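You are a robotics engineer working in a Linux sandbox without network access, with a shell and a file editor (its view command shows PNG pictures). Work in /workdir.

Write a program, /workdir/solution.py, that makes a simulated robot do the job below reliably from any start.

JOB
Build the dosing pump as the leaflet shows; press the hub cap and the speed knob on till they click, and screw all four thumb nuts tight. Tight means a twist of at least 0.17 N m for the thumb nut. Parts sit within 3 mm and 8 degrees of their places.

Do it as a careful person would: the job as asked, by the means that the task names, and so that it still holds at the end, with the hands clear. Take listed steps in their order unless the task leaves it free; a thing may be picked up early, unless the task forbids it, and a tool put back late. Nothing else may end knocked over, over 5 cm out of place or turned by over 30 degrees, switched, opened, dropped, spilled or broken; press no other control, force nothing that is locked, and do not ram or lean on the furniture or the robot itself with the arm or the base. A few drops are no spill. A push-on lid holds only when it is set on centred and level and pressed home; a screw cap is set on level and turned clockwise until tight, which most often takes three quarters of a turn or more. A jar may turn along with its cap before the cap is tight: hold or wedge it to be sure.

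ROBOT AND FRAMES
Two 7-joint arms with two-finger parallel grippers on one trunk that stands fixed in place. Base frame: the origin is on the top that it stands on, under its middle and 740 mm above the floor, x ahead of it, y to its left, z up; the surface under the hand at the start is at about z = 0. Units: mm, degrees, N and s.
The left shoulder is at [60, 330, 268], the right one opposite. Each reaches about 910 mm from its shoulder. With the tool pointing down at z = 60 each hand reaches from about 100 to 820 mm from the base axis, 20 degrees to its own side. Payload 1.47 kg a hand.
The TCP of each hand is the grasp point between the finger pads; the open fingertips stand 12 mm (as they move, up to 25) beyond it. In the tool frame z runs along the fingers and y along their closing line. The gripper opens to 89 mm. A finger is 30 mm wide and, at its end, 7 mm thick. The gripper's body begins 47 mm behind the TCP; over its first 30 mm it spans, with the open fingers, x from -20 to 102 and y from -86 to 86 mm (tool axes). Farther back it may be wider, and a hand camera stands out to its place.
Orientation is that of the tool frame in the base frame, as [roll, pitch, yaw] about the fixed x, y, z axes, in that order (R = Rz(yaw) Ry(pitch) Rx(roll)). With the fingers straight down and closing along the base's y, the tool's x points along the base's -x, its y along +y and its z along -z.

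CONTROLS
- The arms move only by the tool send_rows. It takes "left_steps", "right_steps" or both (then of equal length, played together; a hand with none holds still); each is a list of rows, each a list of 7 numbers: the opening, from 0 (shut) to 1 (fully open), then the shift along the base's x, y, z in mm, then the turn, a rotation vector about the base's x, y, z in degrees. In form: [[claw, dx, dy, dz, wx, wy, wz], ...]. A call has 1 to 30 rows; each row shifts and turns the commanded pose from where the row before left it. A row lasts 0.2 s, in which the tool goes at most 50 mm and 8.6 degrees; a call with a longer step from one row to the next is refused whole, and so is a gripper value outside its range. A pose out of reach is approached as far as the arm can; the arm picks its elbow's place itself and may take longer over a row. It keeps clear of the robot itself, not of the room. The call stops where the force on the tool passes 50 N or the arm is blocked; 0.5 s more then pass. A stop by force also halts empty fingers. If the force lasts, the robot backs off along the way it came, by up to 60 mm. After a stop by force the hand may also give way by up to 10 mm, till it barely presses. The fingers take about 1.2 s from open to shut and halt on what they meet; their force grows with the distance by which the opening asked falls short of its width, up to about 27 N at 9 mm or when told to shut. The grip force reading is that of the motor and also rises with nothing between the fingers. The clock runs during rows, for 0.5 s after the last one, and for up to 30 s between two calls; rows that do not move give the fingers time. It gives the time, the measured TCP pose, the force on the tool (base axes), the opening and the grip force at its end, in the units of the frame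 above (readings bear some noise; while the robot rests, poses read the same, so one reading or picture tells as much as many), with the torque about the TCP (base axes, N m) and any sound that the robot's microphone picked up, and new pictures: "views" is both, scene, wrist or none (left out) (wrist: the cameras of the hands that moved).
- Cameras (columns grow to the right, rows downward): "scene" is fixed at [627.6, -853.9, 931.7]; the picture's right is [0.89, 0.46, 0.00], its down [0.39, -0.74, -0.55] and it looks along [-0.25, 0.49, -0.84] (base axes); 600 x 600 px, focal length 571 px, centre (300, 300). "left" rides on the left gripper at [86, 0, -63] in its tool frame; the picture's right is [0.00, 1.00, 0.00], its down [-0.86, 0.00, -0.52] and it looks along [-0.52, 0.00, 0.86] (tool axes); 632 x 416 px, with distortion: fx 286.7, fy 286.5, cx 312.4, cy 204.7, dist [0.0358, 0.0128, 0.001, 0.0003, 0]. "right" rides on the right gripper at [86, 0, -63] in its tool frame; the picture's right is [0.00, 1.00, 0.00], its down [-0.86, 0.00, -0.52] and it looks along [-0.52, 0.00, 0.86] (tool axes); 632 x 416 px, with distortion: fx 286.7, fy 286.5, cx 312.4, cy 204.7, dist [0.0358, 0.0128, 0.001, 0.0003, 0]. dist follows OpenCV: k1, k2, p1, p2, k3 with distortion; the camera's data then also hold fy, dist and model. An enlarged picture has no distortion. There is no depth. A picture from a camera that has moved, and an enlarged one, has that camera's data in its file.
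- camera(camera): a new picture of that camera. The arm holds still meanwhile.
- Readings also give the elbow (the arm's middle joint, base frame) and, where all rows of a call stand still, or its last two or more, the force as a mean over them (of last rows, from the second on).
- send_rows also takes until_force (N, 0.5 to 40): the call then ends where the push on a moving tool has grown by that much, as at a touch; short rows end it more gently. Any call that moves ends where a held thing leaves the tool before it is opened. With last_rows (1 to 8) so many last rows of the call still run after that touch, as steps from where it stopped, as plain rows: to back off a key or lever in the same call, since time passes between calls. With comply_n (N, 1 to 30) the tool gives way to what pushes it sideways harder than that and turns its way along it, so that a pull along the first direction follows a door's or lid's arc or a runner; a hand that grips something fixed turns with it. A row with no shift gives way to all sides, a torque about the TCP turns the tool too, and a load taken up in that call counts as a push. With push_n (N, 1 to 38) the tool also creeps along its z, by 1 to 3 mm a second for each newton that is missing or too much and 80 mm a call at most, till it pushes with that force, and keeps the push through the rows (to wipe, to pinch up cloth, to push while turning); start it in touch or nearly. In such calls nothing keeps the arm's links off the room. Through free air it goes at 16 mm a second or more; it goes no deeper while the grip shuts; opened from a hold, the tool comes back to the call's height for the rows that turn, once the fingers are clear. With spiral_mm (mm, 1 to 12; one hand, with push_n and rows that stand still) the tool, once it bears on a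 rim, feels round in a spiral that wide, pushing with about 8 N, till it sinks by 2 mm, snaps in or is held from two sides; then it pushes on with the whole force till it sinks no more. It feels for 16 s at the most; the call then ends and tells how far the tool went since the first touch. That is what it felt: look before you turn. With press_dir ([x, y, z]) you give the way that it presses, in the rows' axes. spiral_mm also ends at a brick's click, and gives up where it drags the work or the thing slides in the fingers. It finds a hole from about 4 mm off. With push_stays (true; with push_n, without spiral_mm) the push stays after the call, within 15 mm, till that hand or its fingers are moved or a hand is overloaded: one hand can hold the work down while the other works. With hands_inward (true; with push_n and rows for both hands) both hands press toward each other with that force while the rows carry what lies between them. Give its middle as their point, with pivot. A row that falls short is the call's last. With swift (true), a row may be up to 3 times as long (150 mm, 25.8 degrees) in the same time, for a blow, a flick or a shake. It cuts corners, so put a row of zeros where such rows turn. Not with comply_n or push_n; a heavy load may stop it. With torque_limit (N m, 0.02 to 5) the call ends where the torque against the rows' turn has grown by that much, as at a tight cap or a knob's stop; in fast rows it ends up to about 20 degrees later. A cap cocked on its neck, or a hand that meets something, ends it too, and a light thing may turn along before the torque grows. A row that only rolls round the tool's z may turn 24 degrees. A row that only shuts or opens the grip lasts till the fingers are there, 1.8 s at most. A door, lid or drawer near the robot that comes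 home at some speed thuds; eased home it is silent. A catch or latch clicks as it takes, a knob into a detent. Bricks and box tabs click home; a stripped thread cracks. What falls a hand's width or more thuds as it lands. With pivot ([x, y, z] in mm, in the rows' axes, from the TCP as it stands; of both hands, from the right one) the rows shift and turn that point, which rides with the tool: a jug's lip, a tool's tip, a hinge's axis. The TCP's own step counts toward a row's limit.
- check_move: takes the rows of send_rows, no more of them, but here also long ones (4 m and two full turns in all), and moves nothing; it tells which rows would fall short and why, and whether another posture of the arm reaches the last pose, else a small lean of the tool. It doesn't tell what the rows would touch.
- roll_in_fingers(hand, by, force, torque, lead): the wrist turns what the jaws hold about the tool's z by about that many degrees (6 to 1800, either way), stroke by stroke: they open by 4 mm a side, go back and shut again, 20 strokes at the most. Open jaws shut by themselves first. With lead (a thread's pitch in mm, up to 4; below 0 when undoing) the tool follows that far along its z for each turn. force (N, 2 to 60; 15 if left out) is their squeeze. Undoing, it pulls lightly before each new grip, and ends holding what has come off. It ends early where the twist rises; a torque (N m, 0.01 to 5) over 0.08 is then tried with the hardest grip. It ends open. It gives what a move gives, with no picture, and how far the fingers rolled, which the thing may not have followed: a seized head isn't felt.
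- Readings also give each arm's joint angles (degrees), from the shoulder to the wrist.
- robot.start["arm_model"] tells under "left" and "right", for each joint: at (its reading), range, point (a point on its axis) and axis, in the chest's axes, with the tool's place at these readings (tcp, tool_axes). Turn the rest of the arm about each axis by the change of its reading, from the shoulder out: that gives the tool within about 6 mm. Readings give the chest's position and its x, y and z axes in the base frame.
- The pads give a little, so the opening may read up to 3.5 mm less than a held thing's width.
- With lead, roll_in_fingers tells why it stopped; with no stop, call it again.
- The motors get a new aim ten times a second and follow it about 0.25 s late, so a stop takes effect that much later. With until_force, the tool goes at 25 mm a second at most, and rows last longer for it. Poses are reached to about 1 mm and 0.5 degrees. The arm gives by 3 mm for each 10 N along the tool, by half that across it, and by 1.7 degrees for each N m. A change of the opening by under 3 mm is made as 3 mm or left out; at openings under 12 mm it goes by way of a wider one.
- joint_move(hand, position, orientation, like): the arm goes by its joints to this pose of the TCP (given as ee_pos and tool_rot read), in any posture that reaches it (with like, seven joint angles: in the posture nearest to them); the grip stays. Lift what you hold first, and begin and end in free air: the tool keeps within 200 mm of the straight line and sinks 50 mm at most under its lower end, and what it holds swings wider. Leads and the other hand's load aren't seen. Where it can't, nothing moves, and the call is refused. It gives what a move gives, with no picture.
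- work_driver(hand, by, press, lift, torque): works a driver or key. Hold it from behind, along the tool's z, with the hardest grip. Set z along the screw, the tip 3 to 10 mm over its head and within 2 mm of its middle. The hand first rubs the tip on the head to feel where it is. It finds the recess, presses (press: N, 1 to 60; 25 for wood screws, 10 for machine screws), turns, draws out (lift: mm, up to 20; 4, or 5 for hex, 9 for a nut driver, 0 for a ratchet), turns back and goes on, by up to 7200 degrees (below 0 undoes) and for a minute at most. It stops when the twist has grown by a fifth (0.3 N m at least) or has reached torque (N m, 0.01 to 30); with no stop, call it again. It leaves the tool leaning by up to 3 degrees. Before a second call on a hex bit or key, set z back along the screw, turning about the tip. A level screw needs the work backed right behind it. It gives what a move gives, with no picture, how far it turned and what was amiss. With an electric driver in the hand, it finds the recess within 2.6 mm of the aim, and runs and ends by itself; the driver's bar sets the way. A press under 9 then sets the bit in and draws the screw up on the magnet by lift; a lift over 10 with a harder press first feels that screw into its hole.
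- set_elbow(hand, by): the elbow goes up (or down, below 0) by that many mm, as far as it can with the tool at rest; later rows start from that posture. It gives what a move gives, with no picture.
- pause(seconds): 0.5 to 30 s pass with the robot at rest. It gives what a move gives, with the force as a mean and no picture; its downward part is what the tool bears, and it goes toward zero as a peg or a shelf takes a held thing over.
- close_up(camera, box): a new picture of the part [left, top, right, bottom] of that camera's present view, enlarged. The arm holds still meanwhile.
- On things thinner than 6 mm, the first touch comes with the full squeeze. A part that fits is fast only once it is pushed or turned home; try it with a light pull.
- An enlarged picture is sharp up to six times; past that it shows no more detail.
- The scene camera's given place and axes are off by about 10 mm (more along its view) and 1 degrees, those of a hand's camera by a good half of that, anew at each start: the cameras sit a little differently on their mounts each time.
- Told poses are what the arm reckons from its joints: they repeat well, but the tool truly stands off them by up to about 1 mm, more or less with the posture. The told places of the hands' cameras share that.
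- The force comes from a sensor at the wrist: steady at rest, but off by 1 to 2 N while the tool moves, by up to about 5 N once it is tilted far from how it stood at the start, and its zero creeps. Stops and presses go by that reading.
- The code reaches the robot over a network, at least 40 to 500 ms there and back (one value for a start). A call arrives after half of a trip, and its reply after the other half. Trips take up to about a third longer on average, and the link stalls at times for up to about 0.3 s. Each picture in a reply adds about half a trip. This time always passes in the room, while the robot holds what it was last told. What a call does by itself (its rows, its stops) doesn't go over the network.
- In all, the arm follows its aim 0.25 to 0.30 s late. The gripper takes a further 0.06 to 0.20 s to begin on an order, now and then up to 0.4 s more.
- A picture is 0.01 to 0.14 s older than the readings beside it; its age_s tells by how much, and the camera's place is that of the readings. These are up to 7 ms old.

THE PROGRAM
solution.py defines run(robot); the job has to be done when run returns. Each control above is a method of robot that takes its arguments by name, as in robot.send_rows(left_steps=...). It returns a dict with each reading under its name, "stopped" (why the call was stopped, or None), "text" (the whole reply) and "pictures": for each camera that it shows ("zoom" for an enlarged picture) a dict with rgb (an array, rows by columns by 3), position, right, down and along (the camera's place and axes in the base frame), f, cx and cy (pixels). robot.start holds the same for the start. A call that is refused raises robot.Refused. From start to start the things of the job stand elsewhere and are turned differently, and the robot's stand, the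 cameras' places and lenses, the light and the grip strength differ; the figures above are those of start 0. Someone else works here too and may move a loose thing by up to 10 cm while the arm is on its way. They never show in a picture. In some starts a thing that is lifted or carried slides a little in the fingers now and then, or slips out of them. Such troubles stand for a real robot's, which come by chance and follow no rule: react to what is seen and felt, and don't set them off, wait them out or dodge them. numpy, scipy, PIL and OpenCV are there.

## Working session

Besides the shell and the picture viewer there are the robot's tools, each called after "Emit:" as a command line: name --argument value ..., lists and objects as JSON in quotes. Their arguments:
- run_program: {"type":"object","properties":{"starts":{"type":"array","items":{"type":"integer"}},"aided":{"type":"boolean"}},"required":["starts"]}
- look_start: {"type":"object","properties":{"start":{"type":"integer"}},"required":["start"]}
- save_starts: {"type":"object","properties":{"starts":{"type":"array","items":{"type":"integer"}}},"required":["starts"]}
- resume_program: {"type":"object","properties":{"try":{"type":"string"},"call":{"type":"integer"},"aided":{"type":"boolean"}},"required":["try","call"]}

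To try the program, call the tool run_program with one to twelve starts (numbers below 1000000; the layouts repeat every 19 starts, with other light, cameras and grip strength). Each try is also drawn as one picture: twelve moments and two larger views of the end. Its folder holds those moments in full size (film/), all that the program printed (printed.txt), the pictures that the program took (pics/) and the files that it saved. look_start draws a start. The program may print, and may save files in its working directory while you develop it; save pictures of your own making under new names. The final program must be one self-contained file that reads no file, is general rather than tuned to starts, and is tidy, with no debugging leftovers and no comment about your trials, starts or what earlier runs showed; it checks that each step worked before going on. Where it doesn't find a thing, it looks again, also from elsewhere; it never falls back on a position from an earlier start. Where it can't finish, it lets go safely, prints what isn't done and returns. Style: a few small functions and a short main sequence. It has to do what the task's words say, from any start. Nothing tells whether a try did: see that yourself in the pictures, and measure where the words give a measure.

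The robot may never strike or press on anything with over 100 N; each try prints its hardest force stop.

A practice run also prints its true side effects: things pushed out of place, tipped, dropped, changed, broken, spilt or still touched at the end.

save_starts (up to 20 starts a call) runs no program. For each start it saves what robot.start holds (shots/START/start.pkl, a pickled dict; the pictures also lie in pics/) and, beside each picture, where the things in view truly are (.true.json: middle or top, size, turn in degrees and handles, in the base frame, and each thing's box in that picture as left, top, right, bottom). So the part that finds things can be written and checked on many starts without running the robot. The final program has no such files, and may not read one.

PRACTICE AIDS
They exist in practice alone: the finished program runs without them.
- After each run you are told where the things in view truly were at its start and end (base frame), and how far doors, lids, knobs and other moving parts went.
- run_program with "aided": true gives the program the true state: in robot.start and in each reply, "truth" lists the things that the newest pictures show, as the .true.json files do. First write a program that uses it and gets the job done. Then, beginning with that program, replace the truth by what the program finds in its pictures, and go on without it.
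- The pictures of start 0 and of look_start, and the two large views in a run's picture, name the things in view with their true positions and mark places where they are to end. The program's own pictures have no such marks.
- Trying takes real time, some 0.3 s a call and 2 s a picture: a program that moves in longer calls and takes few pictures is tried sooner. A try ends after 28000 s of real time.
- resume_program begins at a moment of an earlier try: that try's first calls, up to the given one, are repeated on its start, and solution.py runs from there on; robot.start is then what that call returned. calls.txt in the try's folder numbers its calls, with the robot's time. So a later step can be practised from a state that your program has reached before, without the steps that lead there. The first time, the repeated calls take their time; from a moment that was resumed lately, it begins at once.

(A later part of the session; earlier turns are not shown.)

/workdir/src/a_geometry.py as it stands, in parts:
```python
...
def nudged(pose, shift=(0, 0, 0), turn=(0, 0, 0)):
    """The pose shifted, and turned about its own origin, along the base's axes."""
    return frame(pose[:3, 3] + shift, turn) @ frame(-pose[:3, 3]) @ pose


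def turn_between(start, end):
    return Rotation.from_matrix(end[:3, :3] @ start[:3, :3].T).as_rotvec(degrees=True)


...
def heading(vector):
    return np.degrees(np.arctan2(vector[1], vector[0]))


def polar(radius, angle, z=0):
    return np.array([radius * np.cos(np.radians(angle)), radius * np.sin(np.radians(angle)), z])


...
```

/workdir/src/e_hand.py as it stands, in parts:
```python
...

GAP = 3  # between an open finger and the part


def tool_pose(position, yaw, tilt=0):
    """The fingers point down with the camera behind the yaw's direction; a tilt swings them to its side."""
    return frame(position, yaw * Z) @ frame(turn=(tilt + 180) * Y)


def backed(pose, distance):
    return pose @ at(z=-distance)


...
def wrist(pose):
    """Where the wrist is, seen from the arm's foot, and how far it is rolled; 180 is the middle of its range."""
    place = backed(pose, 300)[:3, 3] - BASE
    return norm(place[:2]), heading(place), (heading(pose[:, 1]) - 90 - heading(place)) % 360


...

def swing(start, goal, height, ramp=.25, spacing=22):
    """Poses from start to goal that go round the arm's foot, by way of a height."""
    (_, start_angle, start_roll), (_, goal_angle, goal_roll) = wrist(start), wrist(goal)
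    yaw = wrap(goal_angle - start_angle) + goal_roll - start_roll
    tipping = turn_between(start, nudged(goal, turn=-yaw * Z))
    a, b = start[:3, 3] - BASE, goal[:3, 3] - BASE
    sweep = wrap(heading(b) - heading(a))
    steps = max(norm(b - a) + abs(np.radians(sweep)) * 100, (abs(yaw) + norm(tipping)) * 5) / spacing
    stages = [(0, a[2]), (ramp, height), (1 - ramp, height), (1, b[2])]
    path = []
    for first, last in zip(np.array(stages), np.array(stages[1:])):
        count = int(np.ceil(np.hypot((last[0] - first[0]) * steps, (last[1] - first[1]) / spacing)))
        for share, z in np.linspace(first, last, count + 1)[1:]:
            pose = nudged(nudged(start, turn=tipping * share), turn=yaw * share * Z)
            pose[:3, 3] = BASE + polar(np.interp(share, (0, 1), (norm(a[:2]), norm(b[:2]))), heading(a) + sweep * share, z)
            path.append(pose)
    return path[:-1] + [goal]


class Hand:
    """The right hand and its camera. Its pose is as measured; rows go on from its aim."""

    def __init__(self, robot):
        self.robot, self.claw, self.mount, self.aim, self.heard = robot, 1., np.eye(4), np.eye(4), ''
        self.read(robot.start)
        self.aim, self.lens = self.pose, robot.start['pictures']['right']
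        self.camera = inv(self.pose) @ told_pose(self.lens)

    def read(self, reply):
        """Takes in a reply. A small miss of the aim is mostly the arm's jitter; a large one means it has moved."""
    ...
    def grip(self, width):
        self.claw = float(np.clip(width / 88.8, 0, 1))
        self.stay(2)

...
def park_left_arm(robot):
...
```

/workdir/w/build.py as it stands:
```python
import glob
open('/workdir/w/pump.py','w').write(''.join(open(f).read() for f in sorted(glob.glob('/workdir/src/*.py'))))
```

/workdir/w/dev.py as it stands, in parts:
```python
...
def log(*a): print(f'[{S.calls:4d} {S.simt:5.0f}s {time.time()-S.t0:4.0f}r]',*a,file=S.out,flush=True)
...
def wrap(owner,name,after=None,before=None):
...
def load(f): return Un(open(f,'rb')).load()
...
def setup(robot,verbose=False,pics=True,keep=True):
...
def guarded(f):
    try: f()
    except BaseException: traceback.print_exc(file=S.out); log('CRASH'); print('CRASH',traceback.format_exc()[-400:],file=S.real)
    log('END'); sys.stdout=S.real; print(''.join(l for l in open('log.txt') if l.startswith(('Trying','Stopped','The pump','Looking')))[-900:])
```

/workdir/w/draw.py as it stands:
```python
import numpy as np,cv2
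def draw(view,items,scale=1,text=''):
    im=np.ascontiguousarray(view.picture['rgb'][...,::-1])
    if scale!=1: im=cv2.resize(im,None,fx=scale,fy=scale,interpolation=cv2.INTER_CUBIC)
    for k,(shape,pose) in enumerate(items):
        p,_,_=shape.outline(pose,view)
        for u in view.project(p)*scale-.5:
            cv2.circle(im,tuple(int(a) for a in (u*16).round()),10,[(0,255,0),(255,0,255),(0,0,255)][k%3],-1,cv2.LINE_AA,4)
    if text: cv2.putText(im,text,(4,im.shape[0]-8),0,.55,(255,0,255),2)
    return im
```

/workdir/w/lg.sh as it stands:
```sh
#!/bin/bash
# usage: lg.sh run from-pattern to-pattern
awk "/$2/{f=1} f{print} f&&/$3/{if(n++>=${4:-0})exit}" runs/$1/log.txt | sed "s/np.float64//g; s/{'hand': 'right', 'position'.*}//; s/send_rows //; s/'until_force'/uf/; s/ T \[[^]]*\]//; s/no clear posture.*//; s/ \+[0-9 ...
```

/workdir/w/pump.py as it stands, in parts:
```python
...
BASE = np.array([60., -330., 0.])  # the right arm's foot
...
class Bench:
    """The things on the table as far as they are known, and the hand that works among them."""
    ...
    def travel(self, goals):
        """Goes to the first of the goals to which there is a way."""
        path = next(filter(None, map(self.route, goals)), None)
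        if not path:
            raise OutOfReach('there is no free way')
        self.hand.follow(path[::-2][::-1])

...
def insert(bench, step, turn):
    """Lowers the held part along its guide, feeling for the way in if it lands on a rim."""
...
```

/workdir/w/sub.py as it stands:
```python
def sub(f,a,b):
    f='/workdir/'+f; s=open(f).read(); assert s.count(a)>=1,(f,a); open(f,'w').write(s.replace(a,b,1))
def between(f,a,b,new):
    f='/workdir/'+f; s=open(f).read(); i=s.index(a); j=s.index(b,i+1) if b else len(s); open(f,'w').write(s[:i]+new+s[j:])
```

```bash
cd /workdir && W=230 w/lg.sh 023_start20 "=== STEP 9" "Trying" | head -70; W=230 w/lg.sh 023_start20 "=== STEP 0" "=== STEP 3" | head -90
```

```text
[ 348   448s] === STEP 9 hub cap
[ 348   448s] direct hub cap (77.4,-163.7,12.6 y-0.3 l180.0) None
[ 349   448s] righting hub cap (77.4,-163.7,12.6 y-0.3 l180.0) ('pick', '(60.1,-168.3,26.3 roll33 tilt68.0 wr283)', 'w', (22.0), 'tipping', -90, 'cost', (1.4))
[ 352   457s]   travel -> (5.7,-183.3,48.2 roll28 tilt68.3 wr332) [ 60. -47. 116. 157.   8.  66. 136.]
[ 353   457s]   fit#104 CAP (78.7,-162.8,12.6 y-0.2 l180.0) d=[1.29 0.88 0.  ] t=[0.   0.   0.07] share=0.68 len=207
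[ 355   460s]   n=6 {uf: 6} [  62.1 -167.8   26.3] w 27.7 F [3.2 0.5 0.5] 
[ 355   460s]   feel left 0.8 off goal [ 0.68 -0.38 -0.01] [-0.07 -0.02  0.05]
[ 357   463s] taken w 21.3 hold [-6.   -0.   21.23] nominal [-5.97 -0.   21.69]
[ 358   463s]   check: (row 2: joint 4 at its end (1 is at the shoulder); short by 23.0 mm and 10.0 degrees; another posture of the arm reaches the last pose)
[ 359   463s]   check: (row 2: joint 4 at its end (1 is at the shoulder); short by 15.0 mm and 6.0 degrees; another posture of the arm reaches the last pose)
[ 360   463s]   check: (row 2: joint 4 at its end (1 is at the shoulder); short by 35.0 mm and 17.0 degrees; another posture of the arm reaches the last pose)
[ 361   463s]   check: (row 2: joint 1, 4 at its end (1 is at the shoulder); short by 16.0 mm and 6.0 degrees; another posture of the arm reaches the last pose)
[ 362   463s]   check: (row 2: joint 1, 4 at its end (1 is at the shoulder); short by 9.0 mm and 5.0 degrees; another posture of the arm reaches the last pose)
[ 363   463s]   check: (row 2: joint 4 at its end (1 is at the shoulder); short by 23.0 mm and 10.0 degrees; another posture of the arm reaches the last pose)
[ 364   463s]   check: (row 2: joint 4 at its end (1 is at the shoulder); short by 16.0 mm and 6.0 degrees; another posture of the arm reaches the last pose)
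[ 365   463s]   check: (row 2: joint 4 at its end (1 is at the shoulder); short by 36.0 mm and 16.0 degrees; another posture of the arm reaches the last pose)
[ 366   463s]   check: (row 2: joint 1, 4 at its end (1 is at the shoulder); short by 16.0 mm and 6.0 degrees; another posture of the arm reaches the last pose)
[ 367   463s]   check: (row 2: joint 1, 4 at its end (1 is at the shoulder); short by 10.0 mm and 5.0 degrees; another posture of the arm reaches the last pose)
[ 368   463s]   check: (row 2: joint 4 at its end (1 is at the shoulder); short by 24.0 mm and 10.0 degrees; another posture of the arm reaches the last pose)
[ 369   463s]   check: (row 2: joint 4 at its end (1 is at the shoulder); short by 16.0 mm and 6.0 degrees; another posture of the arm reaches the last pose)
[ 370   463s]   check: (row 2: joint 4 at its end (1 is at the shoulder); short by 37.0 mm and 16.0 degrees; another posture of the arm reaches the last pose)
[ 371   463s]   check: (row 2: joint 4 at its end (1 is at the shoulder); short by 17.0 mm and 6.0 degrees; another posture of the arm reaches the last pose)
[ 372   463s]   check: (row 2: joint 4 at its end (1 is at the shoulder); short by 10.0 mm and 5.0 degrees; another posture of the arm reaches the last pose)
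[ 373   463s]   check: (row 2: joint 4 at its end (1 is at the shoulder); short by 22.0 mm and 10.0 degrees; another posture of the arm reaches the last pose)
Trying again, since there is no free place.
[  97   135s] === STEP 0 thrust washer
[  99   135s] direct thrust washer (296.0,-108.1,19.6 y0.1 l0.0) ('pick', '(296.0,-108.1,43.6 roll257 tilt-0.0 wr324)', 'turn', 90)
[ 102   140s]   travel -> (296.9,-108.2,103.1 roll257 tilt0.2 wr325) [  7. -20.  38. 156.  18.  42. -91.]
[ 103   140s]   fit#44 WASHER (295.9,-108.3,19.6 y-59.9 l0.0) d=[-0.1  -0.27  0.  ] t=[0.   0.   0.06] share=0.82 len=260
[ 105   144s]   n=6 {uf: 6} [ 296.2 -108.7   43.8] w 36.1 F [0.7 0.4 1.4] 
[ 105   144s]   feel left 0.5 off goal [ 0.3  -0.37  0.18] [ 0.14 -0.04 -0.14]
[ 107   148s] taken w 29.3 hold [ 0.8   0.   24.95] nominal [ 0.    0.   23.97]
[ 109   154s]   travel -> (325.8,-342.6,181.2 roll173 tilt-0.2 wr267) [-35. -45.  30. 158.  23.  65. -13.]
[ 110   154s]   fit#45 LANDMARKS (326.9,-342.4,-0.0 y80.2 l0.0) d=[-0.1   0.18  0.33] t=[ 0.    0.   -0.05] share=0.81 len=339
[ 111   154s]   fit#46 SHAFT (326.9,-342.5,-0.1 y80.9 l0.0) d=[ 0.04 -0.08 -0.05] t=[0.   0.   0.62] share=0.58 len=148
[ 112   154s]   fit#47 WASHER (325.3,-342.0,156.4 y170.6 l0.2) d=[-1.22  0.71  0.13] t=[-0.04 -0.09  0.02] share=0.80 len=188
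[ 112   154s] hold [-0.52 -0.49 24.83] axis [  0.     0.08 -57.3 ] w 29.3
[ 112   154s] aim (327.3,-343.0,86.8 roll173 tilt0.0 wr268)
[ 114   158s]   n=9 {uf: 8} [ 327.3 -343.2  133. ] w 29.3 F [0.1 0.  0.4] 
[ 114   158s]   feel left 0.3 off goal [-0.04 -0.2  46.25] [ 0.11  0.14 -0.23]
[ 115   163s]   n=25 {uf: 6} [ 328.  -343.1   86.9] w 29.3 F [-0.2  0.1  1.2] stopped in row 25 TOUCH
[ 115   163s]   feel left 3.2 off goal [ 0.66 -0.1   0.15] [ 0.08  0.1  -0.17]
[ 118   166s]   fit#48 WASHER (327.8,-342.9,62.2 y170.2 l0.4) d=[ 0.98 -0.56  0.25] t=[ 0.05  0.39 -0.03] share=0.86 len=220
[ 118   166s] CHECKPOINT 1 call 118
[ 118   166s] === STEP 1 drive disc
[ 120   166s] direct drive disc (199.0,-0.4,19.6 y71.7 l0.0) ('pick', '(199.0,-0.4,41.0 roll215 tilt-0.0 wr358)', 'turn', 0)
[ 123   175s]   travel -> (198.9,-0.9,101.2 roll215 tilt-0.4 wr360) [  3. -20.  65. 149.  26.  44. -55.]
[ 124   175s]   fit#49 DRIVE (199.0,-0.6,19.6 y-168.3 l0.0) d=[ 0.   -0.15 -0.  ] t=[ 0.    0.   -0.01] share=0.77 len=355
[ 126   178s]   n=6 {uf: 6} [199.4  -0.8  40.7] w 64.2 F [-0.1  0.2  0.4] 
[ 126   178s]   feel left 0.5 off goal [ 0.39 -0.25 -0.28] [-0.08 -0.12 -0.02]
[ 128   180s] taken w 57.4 hold [ 0.22 -0.   21.05] nominal [ 0.   -0.   21.33]
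[ 130   185s]   travel -> (326.1,-342.2,177.5 roll173 tilt0.0 wr266) [-34. -45.  29. 158.  22.  64. -12.]
[ 131   185s]   fit#50 LANDMARKS (327.2,-342.5,0.0 y80.3 l0.0) d=[ 0.31 -0.14  0.04] t=[0.   0.   0.04] share=0.80 len=340
[ 132   185s]   fit#51 SHAFT (327.2,-342.6,-0.0 y80.6 l0.0) d=[-0.02 -0.12 -0.03] t=[0.   0.   0.31] share=0.63 len=120
[ 133   185s]   fit#52 DRIVE (325.7,-342.2,157.1 y80.3 l0.2) d=[-0.58  0.06  0.62] t=[ 0.14 -0.11  0.  ] share=0.85 len=307
[ 133   185s] hold [-0.35  0.02 20.43] axis [ -0.08   0.25 -57.3 ] w 57.4
[ 133   185s] aim (327.6,-342.6,86.4 roll173 tilt-0.1 wr268)
[ 135   189s]   n=9 {uf: 8} [ 327.5 -342.8  128.2] w 57.4 F [0.1 0.  0.4] 
[ 135   189s]   feel left 0.3 off goal [-0.05 -0.21 41.79] [ 0.1  -0.08 -0.2 ]
[ 136   194s]   n=23 {uf: 6} [ 327.6 -343.    86.4] w 57.4 F [-0.2  0.2  1.1] stopped in row 23 TOUCH
[ 136   194s]   feel left 3.0 off goal [ 0.05 -0.41 -0.01] [ 0.08 -0.06 -0.25]
[ 139   197s]   fit#53 DRIVE (327.5,-343.0,65.9 y80.4 l0.3) d=[ 0.31 -0.49 -0.12] t=[ 0.12 -0.23  0.11] share=0.75 len=303
[ 139   197s] CHECKPOINT 2 call 139
[ 139   197s] === STEP 2 roller pin
[ 141   197s] direct roller pin (146.8,-47.4,3.6 y-0.0 l0.0) ('pick', '(148.1,-52.2,48.5 roll213 tilt-0.0 wr291)', 'turn', 75)
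[ 144   206s]   travel -> (147.9,-51.7,108.5 roll213 tilt0.0 wr292) [ 22. -38.  54. 160.  39.  52. -62.]
[ 145   206s]   fit#54 PIN (146.6,-47.7,3.6 y-74.9 l0.0) d=[-0.21 -0.36  0.  ] t=[0.   0.   0.07] share=0.69 len=66
[ 147   209s]   n=6 {uf: 6} [147.9 -51.8  48.1] w 13.7 F [0.3 0.1 0.5] 
[ 147   209s]   feel left 0.9 off goal [-0.04  0.76 -0.42] [ 0.12 -0.07  0.04]
[ 149   211s] taken w 8.0 hold [ 4.21  0.   44.46] nominal [ 5.    0.   44.87]
[ 151   217s]   travel -> (302.8,-337.8,192.2 roll157 tilt0.3 wr242) [-34. -53.  28. 160.  24.  71.   1.]
[ 152   217s]   fit#55 LANDMARKS (327.3,-342.9,-0.1 y80.3 l0.0) d=[ 0.08 -0.33 -0.12] t=[0.   0.   0.02] share=0.79 len=448
[ 153   217s]   fit#56 DRIVE (327.7,-342.9,66.0 y80.4 l0.3) d=[0.12 0.39 0.18] t=[-0.   -0.    0.03] share=0.75 len=340
[ 154   217s]   fit#57 PIN (306.6,-339.3,147.9 y155.7 l0.4) d=[-0.23  0.51  0.17] t=[-0.26 -0.04 -0.01] share=0.85 len=48
[ 154   217s] hold [ 3.83 -0.3  44.28] axis [ -0.04  -0.12 -57.3 ] w 8.0
[ 154   217s] aim (303.2,-338.3,113.2 roll158 tilt0.1 wr242)
[ 156   221s]   n=9 {uf: 8} [ 303.1 -338.3  114.9] w 8.0 F [0.1 0.3 0.2] 
[ 156   221s]   feel left 0.3 off goal [-0.09  0.04  1.74] [0.09 0.25 0.21]
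[ 157   223s]   n=3 {uf: 6} [ 303.5 -338.2  112.6] w 8.0 F [0.  0.  0.7] stopped in row 3 TOUCH
[ 157   223s]   feel left 2.5 off goal [ 0.31  0.14 -0.56] [0.03 0.09 0.16]
[ 160   225s]   fit#58 PIN (306.9,-340.0,68.5 y155.4 l0.1) d=[ 0.16 -0.18 -0.23] t=[-0.03  0.28 -0.01] share=0.86 len=64
[ 160   225s] CHECKPOINT 3 call 160
[ 160   225s] === STEP 3 roller pin
```

```bash
cd /workdir && cat runs/023_start20/printed.txt | head; python3 - <<'E'
import pickle,json
s=pickle.load(open('shots/0/start.pkl','rb'))
print(s.keys())
print(json.dumps(s['arm_model']['right'],default=str))
print(s['text'])
E
```

```text
Trying again, since there is no free place.
Trying again, since there is no free place.
Trying again, since there is no free place.
Trying again, since there is no free place.
Trying again, since there is no free place.
Stopped, since there is no free place. Not done: hub cap, track housing, inlet fitting, outlet fitting, cover, thumb nut, thumb nut, thumb nut, thumb nut, speed knob

dict_keys(['stopped', 'text', 'time', 'left_ee_pos', 'left_tool_rot', 'left_ft_force', 'left_wrist_torque', 'left_width', 'left_grasp_force', 'left_joint angles', 'left_elbow', 'right_ee_pos', 'right_tool_rot', 'right_ft_force', 'right_wrist_torque', 'right_width', 'right_grasp_force', 'right_joint angles', 'right_elbow', 'chest position', 'chest axes', 'pictures', 'arm_model'])
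{"at": [-59.67, -21.5, 21.47, 113.08, 7.68, 87.1, 140.03], "range": [[-175.0, 175.0], [-116.0, 118.0], [-175.0, 175.0], [-3.0, 181.0], [-175.0, 175.0], [-95.0, 178.0], [-175.0, 175.0]], "point": [[60.0, -330.0, 0.0], [60.0, -330.0, 0.0], [5.8, -237.3, 272.6], [45.3, -266.8, 290.6], [317.2, -481.1, 349.8], [317.2, -481.1, 349.8], [375.3, -529.9, 252.8]], "axis": [[0.0, 0.0, 1.0], [0.8631, 0.505, 0.0], [-0.1851, 0.3164, 0.9304], [0.6313, 0.7639, -0.1342], [0.7655, -0.6415, -0.0509], [0.6423, 0.7665, -0.0007], [-0.0006, -0.0004, -1.0]], "slides": [false, false, false, false, false, false, false], "tcp": [375.3, -530.0, 103.0], "tool_axes": [[-1.0, -0.0001, 0.0006], [-0.0001, 1.0, -0.0004], [-0.0006, -0.0004, -1.0]]}
time: 0.0
left_ee_pos: [463.5, -3.3, 303.9]
left_tool_rot: [-180.0, 0.1, -179.9]
left_ft_force: [0.0, 0.0, 0.0]
left_wrist_torque: [0.0, 0.0, 0.0]
left_width: 88.8
left_grasp_force: 0.1
left_joint angles: [29.8, 8.8, 10.8, 93.9, -1.7, 77.3, -139.1]
left_elbow: [137.9, 274.1, 550.1]
right_ee_pos: [375.3, -529.9, 371.0]
right_tool_rot: [180.0, 0.0, 180.0]
right_ft_force: [0.0, 0.0, 0.0]
right_wrist_torque: [0.0, 0.0, 0.0]
right_width: 88.8
right_grasp_force: 0.0
right_joint angles: [-59.7, -21.5, 21.5, 113.1, 7.7, 87.1, 140.0]
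right_elbow: [44.9, -266.9, 559.1]
chest position: [-0.0, 0.1, 267.9]
chest axes: [[1.0, 0.0002, 0.0], [-0.0002, 1.0, 0.0], [0.0, 0.0, 1.0]]
```

```bash
cd /workdir && grep -h "^Trying\|^Stopped\|^Looking" runs/*/log.txt | sort | uniq -c | sort -rn; grep -n "righting" runs/023_start*/log.txt | sed 's/np.float64//g' | cut -c1-220; W=200 w/lg.sh 023_start29 "righting roller" "Stopped" | grep -v "check:" | head -90
```

```text
      6 Trying again, since the thumb nut was not found.
      5 Trying again, since there is no free place.
      5 Trying again, since the roller cannot be gripped where it lies.
      4 Looking again, since there is no free way.
      2 Trying again, since the arm stopped in row 5 (right hand): the held thing left the tool; the commanded pose is now the measured one.
      1 Trying again, since there is no free way.
      1 Trying again, since the outlet fitting was not gripped.
      1 Trying again, since the arm stopped in row 4 (right hand): the held thing left the tool; the commanded pose is now the measured one.
      1 Trying again, since something is in the way of the roller pin.
      1 Stopped, since there is no free place. Not done: hub cap, track housing, inlet fitting, outlet fitting, cover, thumb nut, thumb nut, thumb nut, thumb nut, speed knob
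      1 Stopped, since the roller cannot be gripped where it lies. Not done: roller, keeper disc, hub cap, track housing, inlet fitting, outlet fitting, cover, thumb nut, thumb nut, thumb nut, thumb nut, speed knob
runs/023_start20/log.txt:222:[ 224   292s  283r] righting roller (358.6,-79.3,8.6 y132.0 l90.0) ('pick', '(362.8,-75.5,28.8 roll182 tilt12.0 wr333)', 'w', (18.0), 'tipping', 0, 'cost', (-1.2))
runs/023_start20/log.txt:240:[ 244   315s  305r] righting roller (89.2,16.0,-0.4 y-0.0 l0.0) ('pick', '(87.8,16.0,30.0 roll112 tilt-22.0 wr373)', 'w', (18.0), 'tipping', 0, 'cost', (-1.1))
runs/023_start20/log.txt:277:[ 286   371s  350r] righting roller (416.6,-644.3,8.6 y48.3 l90.0) ('pick', '(435.4,-661.0,30.0 roll180 tilt-22.0 wr613)', 'w', (18.0), 'tipping', 90, 'cost', (0.8))
runs/023_start20/log.txt:332:[ 349   448s  422r] righting hub cap (77.4,-163.7,12.6 y-0.3 l180.0) ('pick', '(60.1,-168.3,26.3 roll33 tilt68.0 wr283)', 'w', (22.0), 'tipping', -90, 'cost', (1.4))
runs/023_start29/log.txt:391:[ 271   346s  316r] righting roller (139.2,-263.3,9.0 y127.7 l90.0) ('pick', '(157.6,-249.1,34.0 roll179 tilt-22.0 wr239)', 'w', (18.0), 'tipping', 90, 'cost', (1.4))
runs/023_start29/log.txt:432:[ 316   386s  355r] righting roller (124.6,-224.9,0.0 y0.1 l0.0) ('pick', '(123.5,-226.0,30.4 roll173 tilt-22.0 wr233)', 'w', (18.0), 'tipping', 0, 'cost', (-1.1))
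runs/023_start29/log.txt:473:[ 360   447s  399r] righting roller (142.8,-278.7,9.0 y2.7 l90.0) None
runs/023_start29/log.txt:481:[ 368   456s  405r] righting roller (142.8,-278.7,9.0 y2.7 l90.0) None
runs/023_start29/log.txt:489:[ 375   460s  409r] righting roller (142.8,-278.7,9.0 y2.7 l90.0) None
runs/023_start29/log.txt:497:[ 382   465s  413r] righting roller (142.8,-278.7,9.0 y2.7 l90.0) None
runs/023_start29/log.txt:505:[ 389   469s  416r] righting roller (142.8,-278.7,9.0 y2.7 l90.0) None
runs/023_start29/log.txt:513:[ 396   474s  420r] righting roller (142.8,-278.7,9.0 y2.7 l90.0) None
runs/023_start30/log.txt:305:[ 302   325s  327r] righting roller (103.1,-210.1,0.6 y-0.1 l0.0) ('pick', '(102.0,-211.1,31.0 roll166 tilt-22.0 wr233)', 'w', (18.0), 'tipping', 0, 'cost', (-1.1))
runs/023_start30/log.txt:374:[ 375   382s  384r] righting roller (198.9,-341.0,0.6 y-0.3 l0.0) ('pick', '(201.0,-348.9,31.0 roll142 tilt-22.0 wr213)', 'w', (18.0), 'tipping', 0, 'cost', (-0.7))
runs/023_start30/log.txt:509:[ 536   575s  547r] righting outlet fitting (548.8,-664.1,10.7 y61.8 l82.7) ('pick', '(562.3,-669.0,36.9 roll200 tilt-0.0 wr606)', 'w', (38.5), 'tipping', 0, 'cost', (-0.3))
runs/023_start30/log.txt:520:[ 552   599s  565r] righting outlet fitting (572.8,-680.8,9.4 y-17.8 l90.0) ('pick', '(555.4,-687.5,27.2 roll108 tilt-0.0 wr611)', 'w', (29.0), 'tipping', 0, 'cost', (-1.4))
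runs/023_start30/log.txt:660:[ 572   631s  594r] righting outlet fitting (534.8,-353.2,9.4 y85.8 l90.0) ('pick', '(535.8,-376.3,30.3 roll104 tilt-22.0 wr494)', 'w', (38.2), 'tipping', 90, 'cost', (-0.3))
runs/023_start30/log.txt:771:[ 698   785s  722r] righting thumb nut (631.1,-693.5,13.1 y16.7 l90.0) ('pick', '(633.4,-701.2,40.1 roll140 tilt-0.0 wr683)', 'w', (25.0), 'tipping', 0, 'cost', (0.6))
runs/023_start30/log.txt:798:[ 727   827s  757r] righting thumb nut (732.2,-493.0,25.1 y34.6 l90.0) ('pick', '(736.7,-499.6,43.1 roll139 tilt-0.0 wr698)', 'w', (25.0), 'tipping', 0, 'cost', (-2.1))
runs/023_start30/log.txt:815:[ 747   852s  775r] righting thumb nut (529.4,-367.7,13.1 y85.2 l90.0) ('pick', '(554.2,-369.8,30.9 roll180 tilt-22.0 wr608)', 'w', (25.0), 'tipping', 90, 'cost', (0.3))
runs/023_start30/log.txt:851:[ 788   900s  821r] righting speed knob (272.6,-380.7,0.6 y-0.2 l0.0) ('pick', '(271.5,-384.7,29.5 roll105 tilt-12.0 wr227)', 'w', (28.0), 'tipping', 0, 'cost', (-1.2))
runs/023_start31/log.txt:256:[ 262   364s  356r] righting roller (72.9,-2.4,9.3 y44.7 l90.0) ('pick', '(90.6,-20.3,30.7 roll70 tilt-22.0 wr255)', 'w', (18.0), 'tipping', 90, 'cost', (0.8))
runs/023_start31/log.txt:325:[ 335   426s  422r] righting roller (48.8,-206.4,0.3 y-0.0 l0.0) ('pick', '(48.0,-207.6,30.7 roll161 tilt-22.0 wr224)', 'w', (18.0), 'tipping', 0, 'cost', (-1.1))
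runs/023_start31/log.txt:424:[ 450   596s  563r] righting inlet fitting (761.2,-507.3,9.1 y-39.8 l90.0) ('pick', '(769.7,-518.0,28.6 roll153 tilt12.0 wr678)', 'w', (38.2), 'tipping', 0, 'cost', (-1.1))
runs/023_start31/log.txt:564:[ 471   627s  593r] righting inlet fitting (415.4,-639.7,9.1 y-41.3 l90.0) ('pick', '(430.9,-656.8,30.1 roll180 tilt-22.0 wr607)', 'w', (38.2), 'tipping', 90, 'cost', (-0.3))
[ 271   346s] righting roller (139.2,-263.3,9.0 y127.7 l90.0) ('pick', '(157.6,-249.1,34.0 roll179 tilt-22.0 wr239)', 'w', (18.0), 'tipping', 90, 'cost', (1.4))
[ 274   355s]   travel -> (175.3,-235.6,89.8 roll179 tilt-21.9 wr261) [ 65. -39. -30. 170. -17.  68.  16.]
[ 275   355s]   fit#203 ROLLER (139.3,-263.7,9.0 y127.6 l90.0) d=[ 0.13 -0.35  0.  ] t=[-0.   -0.   -0.14] share=0.86 len=172
[ 277   359s]   n=6 {uf: 6} [ 157.5 -249.2   34. ] w 23.5 F [ 0.   0.  -0.2] 
[ 277   359s]   feel left 0.4 off goal [-0.28  0.27  0.02] [-0.06  0.08 -0.17]
[ 279   362s] taken w 16.3 hold [-12.1    0.    31.84] nominal [-12.27   0.    31.85]
[ 282   364s]   keys {'stopped': 'stopped in row 5 (right hand): the held thing left the tool; the commanded pose is now the measured one', 'time': 363.9, "right joints allow a turn about the tool's z
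[ 282   364s]   n=22 {} [ 206.5 -236.3  215.8] w 0.0 F [0. 0. 0.] heard: thud | stopped in row 5 (right hand): the held thing left the tool; the commanded pose is now the measured one
Trying again, since the arm stopped in row 5 (right hand): the held thing left the tool; the commanded pose is now the measured one.
[ 287   371s]   joint_move n=0  [ 380.  -125.1  339.8] w 6.0 F [-0.7  0.1 -0.6] J [ 23. -19.   8. 118.   3.  82.  -3.] 
[ 289   374s]   travel -> (238.8,-215.5,127.8 roll180 tilt-19.6 wr313) [ 24. -27.   9. 158.   4.  68.  -4.]
[ 290   374s]   fit#204 NUT (209.3,-231.8,24.5 y39.3 l90.0) d=[ 7.9 -1.7  4.5] t=[86.13 30.76 30.76] share=0.24 len=154
[ 290   374s]   fit#205 NUT (229.5,-254.9,23.4 y-137.1 l81.9) d=[  9.01 -11.93  -1.59] t=[   7.34   57.26 -165.19] share=0.40 len=155
[ 290   374s]   fit#206 ROLLER (199.5,-234.7,21.0 y37.7 l90.0) d=[-0.93 -6.34 -1.  ] t=[86.44 29.54 29.54] share=0.35 len=146
[ 290   374s]   fit#207 ROLLER (199.8,-234.5,21.5 y38.1 l91.2) d=[ 0.58 -0.08 -2.08] t=[ -7.13 -15.54  -4.68] share=0.36 len=146
[ 290   374s] examine roller [ 206.5  -236.3    12.05] -> None
[ 292   379s]   travel -> (288.9,-232.9,237.9 roll165 tilt-19.7 wr345) [ 14. -28.   4. 140.   6.  87.  13.]
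[ 295   383s]   travel -> (244.6,-163.3,237.4 roll195 tilt-19.8 wr345) [ 32. -29.  13. 140.  -1.  87. -20.]
[ 298   386s]   travel -> (167.9,-257.1,116.1 roll192 tilt-20.0 wr229) [ 32. -50.  11. 173.   2.  76. -18.]
[ 299   386s]   fit#208 NUT (137.8,-287.2,12.5 y99.1 l90.0) d=[-0.34  3.07  4.5 ] t=[64.74 75.93 75.93] share=0.25 len=169
[ 299   386s]   fit#209 NUT (149.2,-289.0,2.4 y2.6 l24.0) d=[-4.58 -4.27 -3.98] t=[-121.03   39.5    38.27] share=0.26 len=178
[ 299   386s]   fit#210 ROLLER (142.8,-278.7,9.0 y2.7 l90.0) d=[-2.76  0.28 -1.  ] t=[89.98  2.16  2.16] share=0.83 len=159
[ 299   386s] examine roller [ 146.   -289.      0.05] -> ('roller', array([ 143.24, -288.72,    9.05]), '(142.8,-278.7,9.0 y2.7 l90.0)')
[ 315   386s] direct roller (124.6,-224.9,0.0 y0.1 l0.0) None
[ 315   386s] direct roller (142.8,-278.7,9.0 y2.7 l90.0) None
[ 316   386s] righting roller (124.6,-224.9,0.0 y0.1 l0.0) ('pick', '(123.5,-226.0,30.4 roll173 tilt-22.0 wr233)', 'w', (18.0), 'tipping', 0, 'cost', (-1.1))
[ 319   398s]   travel -> (139.2,-210.4,86.0 roll173 tilt-22.1 wr255) [ 36. -37.  19. 172.  14.  67.  -3.]
[ 320   398s]   fit#211 ROLLER (124.5,-224.5,0.0 y-0.1 l0.0) d=[-0.11  0.41  0.  ] t=[ 0.    0.   -0.23] share=0.94 len=154
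[ 322   401s]   n=6 {uf: 6} [ 123.8 -225.4   31.1] w 24.0 F [ 0.2 -0.2 -0.1] 
[ 322   401s]   feel left 0.8 off goal [0.39 0.15 0.66] [ 0.01 -0.27  0.21]
[ 324   404s] taken w 17.5 hold [12.6   0.   28.19] nominal [12.75  0.   27.63]
[ 327   410s]   travel -> (424.1,-649.3,90.5 roll180 tilt-22.1 wr597) [-22.  31. -22.  99.  11.  75.  -8.]
[ 328   410s]   fit#212 ROLLER (424.9,-649.8,59.7 y-86.0 l0.3) d=[-0.    0.26  0.05] t=[-0.06 -0.13  0.02] share=0.86 len=111
[ 328   410s] hold [12.44 -0.2  28.2 ] axis [-21.41   0.23 -53.15] w 17.5
[ 330   414s]   n=12 {uf: 3} [ 423.9 -649.9   30.9] w 17.5 F [-0.4 -0.1  0. ] stopped in row 12 TOUCH
[ 330   414s]   feel left 3.1 off goal [ 0.49 -0.21  3.01] [-0.   -0.   -0.04]
[ 334   420s]   travel -> (424.8,-650.7,123.0 roll181 tilt-0.1 wr486) [-18.  12. -24. 122.   7.  48.  -6.]
[ 335   420s]   fit#213 NUT (432.8,-645.5,12.5 y-50.4 l90.0) d=[ 1.93 -0.2   4.5 ] t=[ 83.63 -39.33 -39.33] share=0.24 len=140
[ 335   420s]   fit#214 NUT (432.2,-644.8,11.6 y-49.8 l90.1) d=[-0.58  0.74 -1.21] t=[  22.59    6.54 -175.32] share=0.36 len=169
[ 335   420s]   fit#215 ROLLER (424.9,-650.0,0.0 y-0.0 l0.0) d=[0.13 0.43 0.  ] t=[ 0.    0.   -0.01] share=0.82 len=174
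[ 335   420s] examine roller [ 424.74 -650.43    0.05] -> ('roller', array([ 424.87, -649.99,   10.05]), '(424.9,-650.0,0.0 y-0.0 l0.0)')
[ 335   420s] direct roller (142.8,-278.7,9.0 y2.7 l90.0) None
[ 337   420s] direct roller (424.9,-650.0,0.0 y-0.0 l0.0) ('pick', '(424.9,-650.0,31.1 roll176 tilt-0.0 wr485)', 'turn', 195)
[ 340   426s]   travel -> (425.3,-650.4,91.3 roll176 tilt0.2 wr485) [-18.  15. -24. 124.   9.  42.  -3.]
[ 341   426s]   fit#216 ROLLER (424.7,-649.7,0.0 y135.1 l0.0) d=[-0.15  0.32  0.  ] t=[0.   0.   0.07] share=0.87 len=174
[ 343   429s]   n=6 {uf: 6} [ 425.  -650.3   31.3] w 23.5 F [-0.4  0.2 -0.2] 
[ 343   429s]   feel left 0.7 off goal [ 0.28 -0.63  0.15] [-0.14 -0.28 -0.06]
[ 345   432s] taken w 17.5 hold [-0.74  0.   31.35] nominal [ 0.   0.  31.1]
[ 347   436s]   travel -> (317.4,-303.1,180.4 roll99 tilt0.3 wr259) [  0. -42.   6. 160.   4.  62.  77.]
[ 348   436s]   fit#217 LANDMARKS (311.8,-282.1,-0.1 y-44.9 l0.0) d=[0.45 0.11 0.09] t=[ 0.    0.   -0.05] share=0.82 len=423
[ 349   436s]   fit#218 PIN (318.5,-303.0,68.8 y-89.8 l0.3) d=[ 0.02 -0.15  0.01] t=[-0. -0. -0.] share=0.83 len=67
[ 350   436s]   fit#219 ROLLER (318.4,-302.5,149.6 y105.3 l0.7) d=[1.3  0.11 0.52] t=[-0.3   0.36  0.16] share=0.66 len=126
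[ 350   436s] hold [-0.47 -1.21 30.82] axis [  0.1   -0.53 -57.3 ] w 17.5
[ 350   436s] aim (317.1,-303.6,105.6 roll99 tilt0.4 wr256)
[ 352   440s]   n=8 {uf: 8} [ 317.5 -303.5  131.9] w 17.5 F [0.1 0.  0.1] 
[ 352   440s]   feel left 0.4 off goal [ 0.39  0.05 26.28] [-0.01  0.07  0.12]
[ 353   444s]   n=15 {uf: 6} [ 317.6 -303.4  106.2] w 17.5 F [-0.8 -0.3  0.3] stopped in row 15 TOUCH
[ 353   444s]   feel left 3.6 off goal [0.49 0.15 0.58] [-0.01  0.06  0.09]
[ 356   447s]   fit#220 ROLLER (318.5,-303.0,75.3 y105.2 l0.1) d=[ 0.02 -0.21  0.49] t=[0.2  0.04 0.  ] share=0.84 len=152
[ 356   447s] CHECKPOINT 7 call 356
[ 356   447s] === STEP 7 roller
[ 356   447s] direct roller (142.8,-278.7,9.0 y2.7 l90.0) None
[ 360   447s] righting roller (142.8,-278.7,9.0 y2.7 l90.0) None
Trying again, since the roller cannot be gripped where it lies.
[ 364   456s]   joint_move n=0  [ 438.4 -291.6  340. ] w 23.5 F [ 0.  -0.3  0.1] J [ -7. -19.  11. 118.   4.  82.  -3.] 
[ 364   456s] direct roller (142.8,-278.7,9.0 y2.7 l90.0) None
[ 368   456s] righting roller (142.8,-278.7,9.0 y2.7 l90.0) None
Trying again, since the roller cannot be gripped where it lies.
[ 371   460s]   joint_move n=0  [ 438.2 -291.6  340.1] w 23.5 F [ 0.2 -0.2 -0.2] J [ -7. -19.  11. 118.   4.  82.  -3.] 
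[ 371   460s] direct roller (142.8,-278.7,9.0 y2.7 l90.0) None
[ 375   460s] righting roller (142.8,-278.7,9.0 y2.7 l90.0) None
Trying again, since the roller cannot be gripped where it lies.
[ 378   465s]   joint_move n=0  [ 438.2 -291.6  340.1] w 23.5 F [ 0.2 -0.1 -0.1] J [ -7. -19.  11. 118.   4.  82.  -3.] 
[ 378   465s] direct roller (142.8,-278.7,9.0 y2.7 l90.0) None
[ 382   465s] righting roller (142.8,-278.7,9.0 y2.7 l90.0) None
Trying again, since the roller cannot be gripped where it lies.
[ 385   469s]   joint_move n=0  [ 438.2 -291.6  340.1] w 23.5 F [ 0.1 -0.3 -0.1] J [ -7. -19.  11. 118.   4.  82.  -3.] 
[ 385   469s] direct roller (142.8,-278.7,9.0 y2.7 l90.0) None
[ 389   469s] righting roller (142.8,-278.7,9.0 y2.7 l90.0) None
Trying again, since the roller cannot be gripped where it lies.
[ 392   474s]   joint_move n=0  [ 438.2 -291.6  340.1] w 23.5 F [ 0.  -0.5 -0.1] J [ -7. -19.  11. 118.   4.  82.  -3.] 
[ 392   474s] direct roller (142.8,-278.7,9.0 y2.7 l90.0) None
[ 396   474s] righting roller (142.8,-278.7,9.0 y2.7 l90.0) None
Stopped, since the roller cannot be gripped where it lies. Not done: roller, keeper disc, hub cap, track housing, inlet fitting, outlet fitting, cover, thumb nut, thumb nut, thumb nut, thumb nut, spee
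```

```bash
cd /workdir && python3 - <<'E'
import sys; sys.path.insert(0,'w')
from sub import *
between('src/e_hand.py','def swing(','class Hand','''def swing(start, goal, height, ramp=.25, spacing=22):
    """Poses from start to goal in which the wrist goes round the arm's foot, and the tool by way of a height."""
    first, last = np.array(wrist(start)), np.array(wrist(goal))
    last[1] = first[1] + wrap(last[1] - first[1])
    _, sweep, roll = last - first
    tipping = turn_between(start, nudged(goal, turn=-(sweep + roll) * Z))
    steps = max(norm((goal - start)[:3, 3]) + 2 * abs(sweep), 5 * (abs(sweep + roll) + norm(tipping))) / spacing
    stages = np.array([(0, start[2, 3]), (ramp, height), (1 - ramp, height), (1, goal[2, 3])])
    path = []
    for a, b in zip(stages, stages[1:]):
        count = int(np.ceil(norm((b - a) * (steps, 1 / spacing))))
        for share, z in np.linspace(a, b, count + 1)[1:]:
            pose = nudged(nudged(start, turn=tipping * share), turn=(sweep + roll) * share * Z)
            pose[:3, 3] = (BASE + polar(*(first + (last - first) * share)[:2]) + WRIST * pose[:3, 2]) * (1, 1, 0) + z * Z
            path.append(pose)
    return path[:-1] + [goal]


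''')
sub('src/e_hand.py',"GAP = 3  # between an open finger and the part\n","GAP = 3  # between an open finger and the part\nWRIST = 300  # behind the TCP\n")
sub('src/e_hand.py',"backed(pose, 300)","backed(pose, WRIST)")
E
python3 w/build.py
cat > solution.py <<'E'
import sys; sys.path.insert(0,'/workdir/w')
from dev import *
def run(robot):
    robot=setup(robot)
    def main():
        b=P.Bench(robot); h=b.hand; P.park_left_arm(robot); h.grip(25)
        def tp(x,y,z,roll,tilt=0): return P.tool_pose((x,y,z),P.heading(np.array([x,y,0])-P.BASE)+roll,tilt)
        for g in [(296,-108,330,257),(326,-342,330,173),(199,0,330,215),(300,-338,330,157),(120,-20,330,200),(600,-600,330,180),(50,-200,300,170,-22),(500,-350,330,100),(780,-500,300,180,25),(90,10,320,110,-22)]:
            try: b.travel([tp(*g)])
            except P.Trouble as t: log('trouble',t); continue
            r=robot.set_elbow(hand='right',by=100); h.read(r); log('elbow',r['right_elbow'])
        r=robot.set_elbow(hand='right',by=100); h.read(r); log(r['text'])
    guarded(main)
E
```

```text
(no output)
```

Emit:
run_program --starts '[0]'

```text
start 0: the program ran to its end; ended at 85 s after 35 calls; force stops 0; side effects: none; picture: runs/024_start0/film.png
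truly, at the start (base frame, mm): pump motor middle [307.0, -331.0, 69.0], turned -59.0 degrees; thrust washer middle [318.0, -79.0, 22.0], turned -48.0 degrees; drive disc middle [221.0, 29.0, 25.0], turned -48.0 degrees; roller pin middle [169.0, -18.0, 22.0], turned -48.0 degrees; roller middle [297.0, 39.0, 10.0], turned -30.0 degrees; roller pin middle [202.0, -55.0, 22.0], turned -48.0 degrees; roller middle [409.0, -272.0, 10.0], turned 71.0 degrees; roller pin middle [235.0, -92.0, 22.0], turned -48.0 degrees; roller middle [417.0, -180.0, 10.0], turned -148.0 degrees; keeper disc middle [271.0, -27.0, 24.0], turned -48.0 degrees; track housing middle [534.0, -311.0, 28.0], turned -115.0 degrees; inlet fitting middle [509.0, -541.0, 15.0], turned -129.0 degrees; outlet fitting middle [733.0, -569.0, 15.0], turned 27.0 degrees; pump cover middle [666.0, -399.0, 30.0], turned -41.0 degrees; speed knob middle [456.0, -390.0, 9.0], turned 128.0 degrees; thumb nut middle [783.0, -539.0, 8.0], turned -49.0 degrees
truly, at the end (base frame, mm): pump motor middle [307.0, -331.0, 69.0], turned -59.0 degrees; thrust washer middle [318.0, -79.0, 22.0], turned -48.0 degrees; drive disc middle [221.0, 29.0, 25.0], turned -48.0 degrees; roller pin middle [169.0, -18.0, 22.0], turned -48.0 degrees; roller middle [297.0, 39.0, 10.0], turned -30.0 degrees; roller pin middle [202.0, -55.0, 22.0], turned -48.0 degrees; roller middle [409.0, -272.0, 10.0], turned 71.0 degrees; roller pin middle [235.0, -92.0, 22.0], turned -48.0 degrees; roller middle [417.0, -180.0, 10.0], turned -148.0 degrees; keeper disc middle [271.0, -27.0, 24.0], turned -48.0 degrees; track housing middle [534.0, -311.0, 28.0], turned -115.0 degrees; inlet fitting middle [509.0, -541.0, 15.0], turned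 -129.0 degrees; outlet fitting middle [733.0, -569.0, 15.0], turned 27.0 degrees; pump cover middle [666.0, -399.0, 30.0], turned -41.0 degrees; hub cap middle [145.0, -267.0, 7.0], turned 65.0 degrees; speed knob middle [456.0, -390.0, 9.0], turned 128.0 degrees
```

```bash
cd /workdir && grep -v "^$" runs/024_start0/log.txt | sed 's/np.float64//g' | cut -c1-260 | head -70
```

```text
[   1     3s    2r]   send_rows n=0 {} [ 375.3 -529.9  370.9] w 88.8 F [ 0.  -0.1  0. ] T [0.01 0.   0.  ] 
[   5    18s   12r]   travel -> (295.5,-107.5,329.8 roll257 tilt0.1 wr324) [ 22. -32.  16. 128.   8.  83. -86.]
[   6    19s   13r]   set_elbow n=0 {'hand': 'right', 'by': 100} [ 295.7 -107.3  330. ] w 25.2 F [ 0.2 -0.2  0.1] T [ 0.02  0.03 -0.01] J [ 22. -32.  16. 128.   8.  83. -86.] right hand out of reach, approached as far as the arm can: row 1
[   6    19s   13r] elbow [-48.0, -358.1, 544.0]
[   8    25s   15r]   travel -> (326.5,-342.2,329.3 roll173 tilt0.0 wr267) [-21. -43.  12. 136.   8.  87.  -3.]
[   9    26s   16r]   set_elbow n=0 {'hand': 'right', 'by': 100} [ 325.8 -342.5  329.6] w 25.2 F [ 0.1 -0.1 -0.1] T [ 0.    0.02 -0.01] J [-20. -43.  12. 136.   8.  87.  -3.] right hand out of reach, approached as far as the arm can: row 1
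[   9    26s   16r] elbow [-89.0, -262.9, 517.0]
[  11    32s   20r]   travel -> (198.3,0.9,329.6 roll215 tilt-0.3 wr359) [ 21. -30.  36. 122.  17.  83. -52.]
[  12    33s   21r]   set_elbow n=0 {'hand': 'right', 'by': 100} [199.5   0.4 329.7] w 25.2 F [0.  0.  0.1] T [ 0.    0.   -0.01] J [ 57. -24.   8. 123.   3.  80. -38.] right hand out of reach, approached as far as the arm can: row 1
[  12    33s   21r] elbow [15.9, -384.9, 557.0]
[  14    39s   24r]   travel -> (299.2,-338.5,329.8 roll157 tilt0.0 wr239) [ 11. -48.  -8. 138.  -6.  89.  30.]
[  15    40s   25r]   set_elbow n=0 {'hand': 'right', 'by': 100} [ 299.5 -337.2  329.6] w 25.2 F [0. 0. 0.] T [ 0.    0.01 -0.01] J [ 11. -48.  -8. 138.  -6.  89.  30.] right hand out of reach, approached as far as the arm can: row 1
[  15    40s   25r] elbow [-119.0, -371.0, 502.1]
[  17    45s   27r]   travel -> (119.0,-19.2,330.1 roll200 tilt0.3 wr315) [ 60. -33.  14. 129.   8.  83. -28.]
[  18    46s   28r]   set_elbow n=0 {'hand': 'right', 'by': 100} [119.8 -19.6 329.7] w 25.2 F [-0.1 -0.2 -0.1] T [ 0.03  0.   -0.01] J [ 60. -33.  14. 130.   8.  83. -28.] right hand out of reach, approached as far as the arm can: row 1
[  18    46s   28r] elbow [-9.8, -426.0, 541.0]
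[  20    52s   32r]   travel -> (600.0,-600.3,329.7 roll180 tilt0.0 wr604) [ -8.  31. -31.  62.  15.  91.  -8.]
[  21    54s   33r]   set_elbow n=0 {'hand': 'right', 'by': 100} [ 600.1 -600.2  330.1] w 25.2 F [-0.1 -0.1  0. ] T [ 0.02 -0.01 -0.01] J [-20.  28.  -9.  62.   4.  90.  -2.] right hand out of reach, approached as far as the arm can: row 1
[  21    54s   33r] elbow [230.1, -403.1, 501.1]
[  23    61s   36r]   travel -> (50.1,-199.8,300.4 roll175 tilt-21.8 wr241) [ 47. -59.  25. 142.  13. 114. -25.]
[  24    62s   37r]   set_elbow n=0 {'hand': 'right', 'by': 100} [  49.8 -199.8  300.5] w 25.2 F [ 0.2 -0.4  0. ] T [ 0.06  0.03 -0.01] J [ 68. -53.  13. 143.   8. 111.  -9.] right hand out of reach, approached as far as the arm can: row 1
[  24    62s   37r] elbow [-26.9, -513.1, 486.2]
[  26    69s   41r]   travel -> (500.1,-348.5,329.5 roll100 tilt-0.2 wr440) [  4.  -8.  -6. 109.  -1.  79.  81.]
[  27    70s   41r]   set_elbow n=0 {'hand': 'right', 'by': 100} [ 500.1 -348.4  329.5] w 25.2 F [0.1 0.  0.2] T [-0.01  0.02 -0.01] J [  4.  -8.  -6. 109.  -1.  79.  81.] right hand out of reach, approached as far as the arm can: row 1
[  27    70s   41r] elbow [72.9, -334.2, 565.2]
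[  30    75s   44r]   travel -> (780.4,-500.6,298.5 roll180 tilt25.1 wr613) [-12.  36.  -2.  64.   2.  55.  -1.]
[  31    76s   45r]   set_elbow n=0 {'hand': 'right', 'by': 100} [ 780.3 -500.6  298.2] w 25.2 F [0.5 0.5 0.1] T [-0.06  0.08 -0.03] J [-12.  36.  -2.  64.   2.  55.  -1.] right hand out of reach, approached as far as the arm can: row 1
[  31    76s   45r] elbow [270.9, -376.9, 473.1]
[  33    83s   48r]   travel -> (89.2,9.7,320.1 roll126 tilt-22.1 wr395) [ 40. -20.  26. 120.  25.  94.  47.]
[  34    84s   49r]   set_elbow n=0 {'hand': 'right', 'by': 100} [ 89.9   9.5 320.1] w 25.2 F [-0.3 -0.7  0.1] T [ 0.1  -0.06 -0.04] J [ 40. -20.  26. 120.  25.  94.  47.] right hand out of reach, approached as far as the arm can: row 1
[  34    84s   49r] elbow [1.0, -350.1, 559.0]
[  35    85s   49r]   set_elbow n=0 {'hand': 'right', 'by': 100} [ 89.9   9.5 320.1] w 25.2 F [-0.2 -0.8  0.2] T [ 0.11 -0.05 -0.04] J [ 40. -20.  26. 120.  25.  94.  47.] right hand out of reach, approached as far as the arm can: row 1
[  35    85s   49r] time: 85.0
left_ee_pos: [229.6, 169.9, 560.0]
left_tool_rot: [-179.9, 0.1, -179.9]
left_ft_force: [0.2, 0.1, -0.1]
left_wrist_torque: [-0.01, 0.02, 0.0]
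left_width: 88.8
left_grasp_force: 0.1
left_joint angles: [28.7, -27.4, 7.1, 83.4, 4.0, 123.6, -142.7]
left_elbow: [-20.9, 367.2, 552.2]
right_ee_pos: [89.9, 9.5, 320.1]
right_tool_rot: [179.8, 22.1, 15.0]
right_ft_force: [-0.2, -0.8, 0.2]
right_wrist_torque: [0.11, -0.05, -0.04]
right_width: 25.2
right_grasp_force: 0.1
right_joint angles: [40.3, -20.5, 26.1, 119.7, 25.2, 94.1, 47.1]
right_elbow: [1.0, -350.1, 559.0]
right hand out of reach, approached as far as the arm can: row 1
chest position: [-0.0, 0.1, 267.9]
chest axes: [[1.0, 0.0, 0.0], [0.0, 1.0, 0.0], [0.0, 0.0, 1.0]]
[  35    85s   49r] END
```

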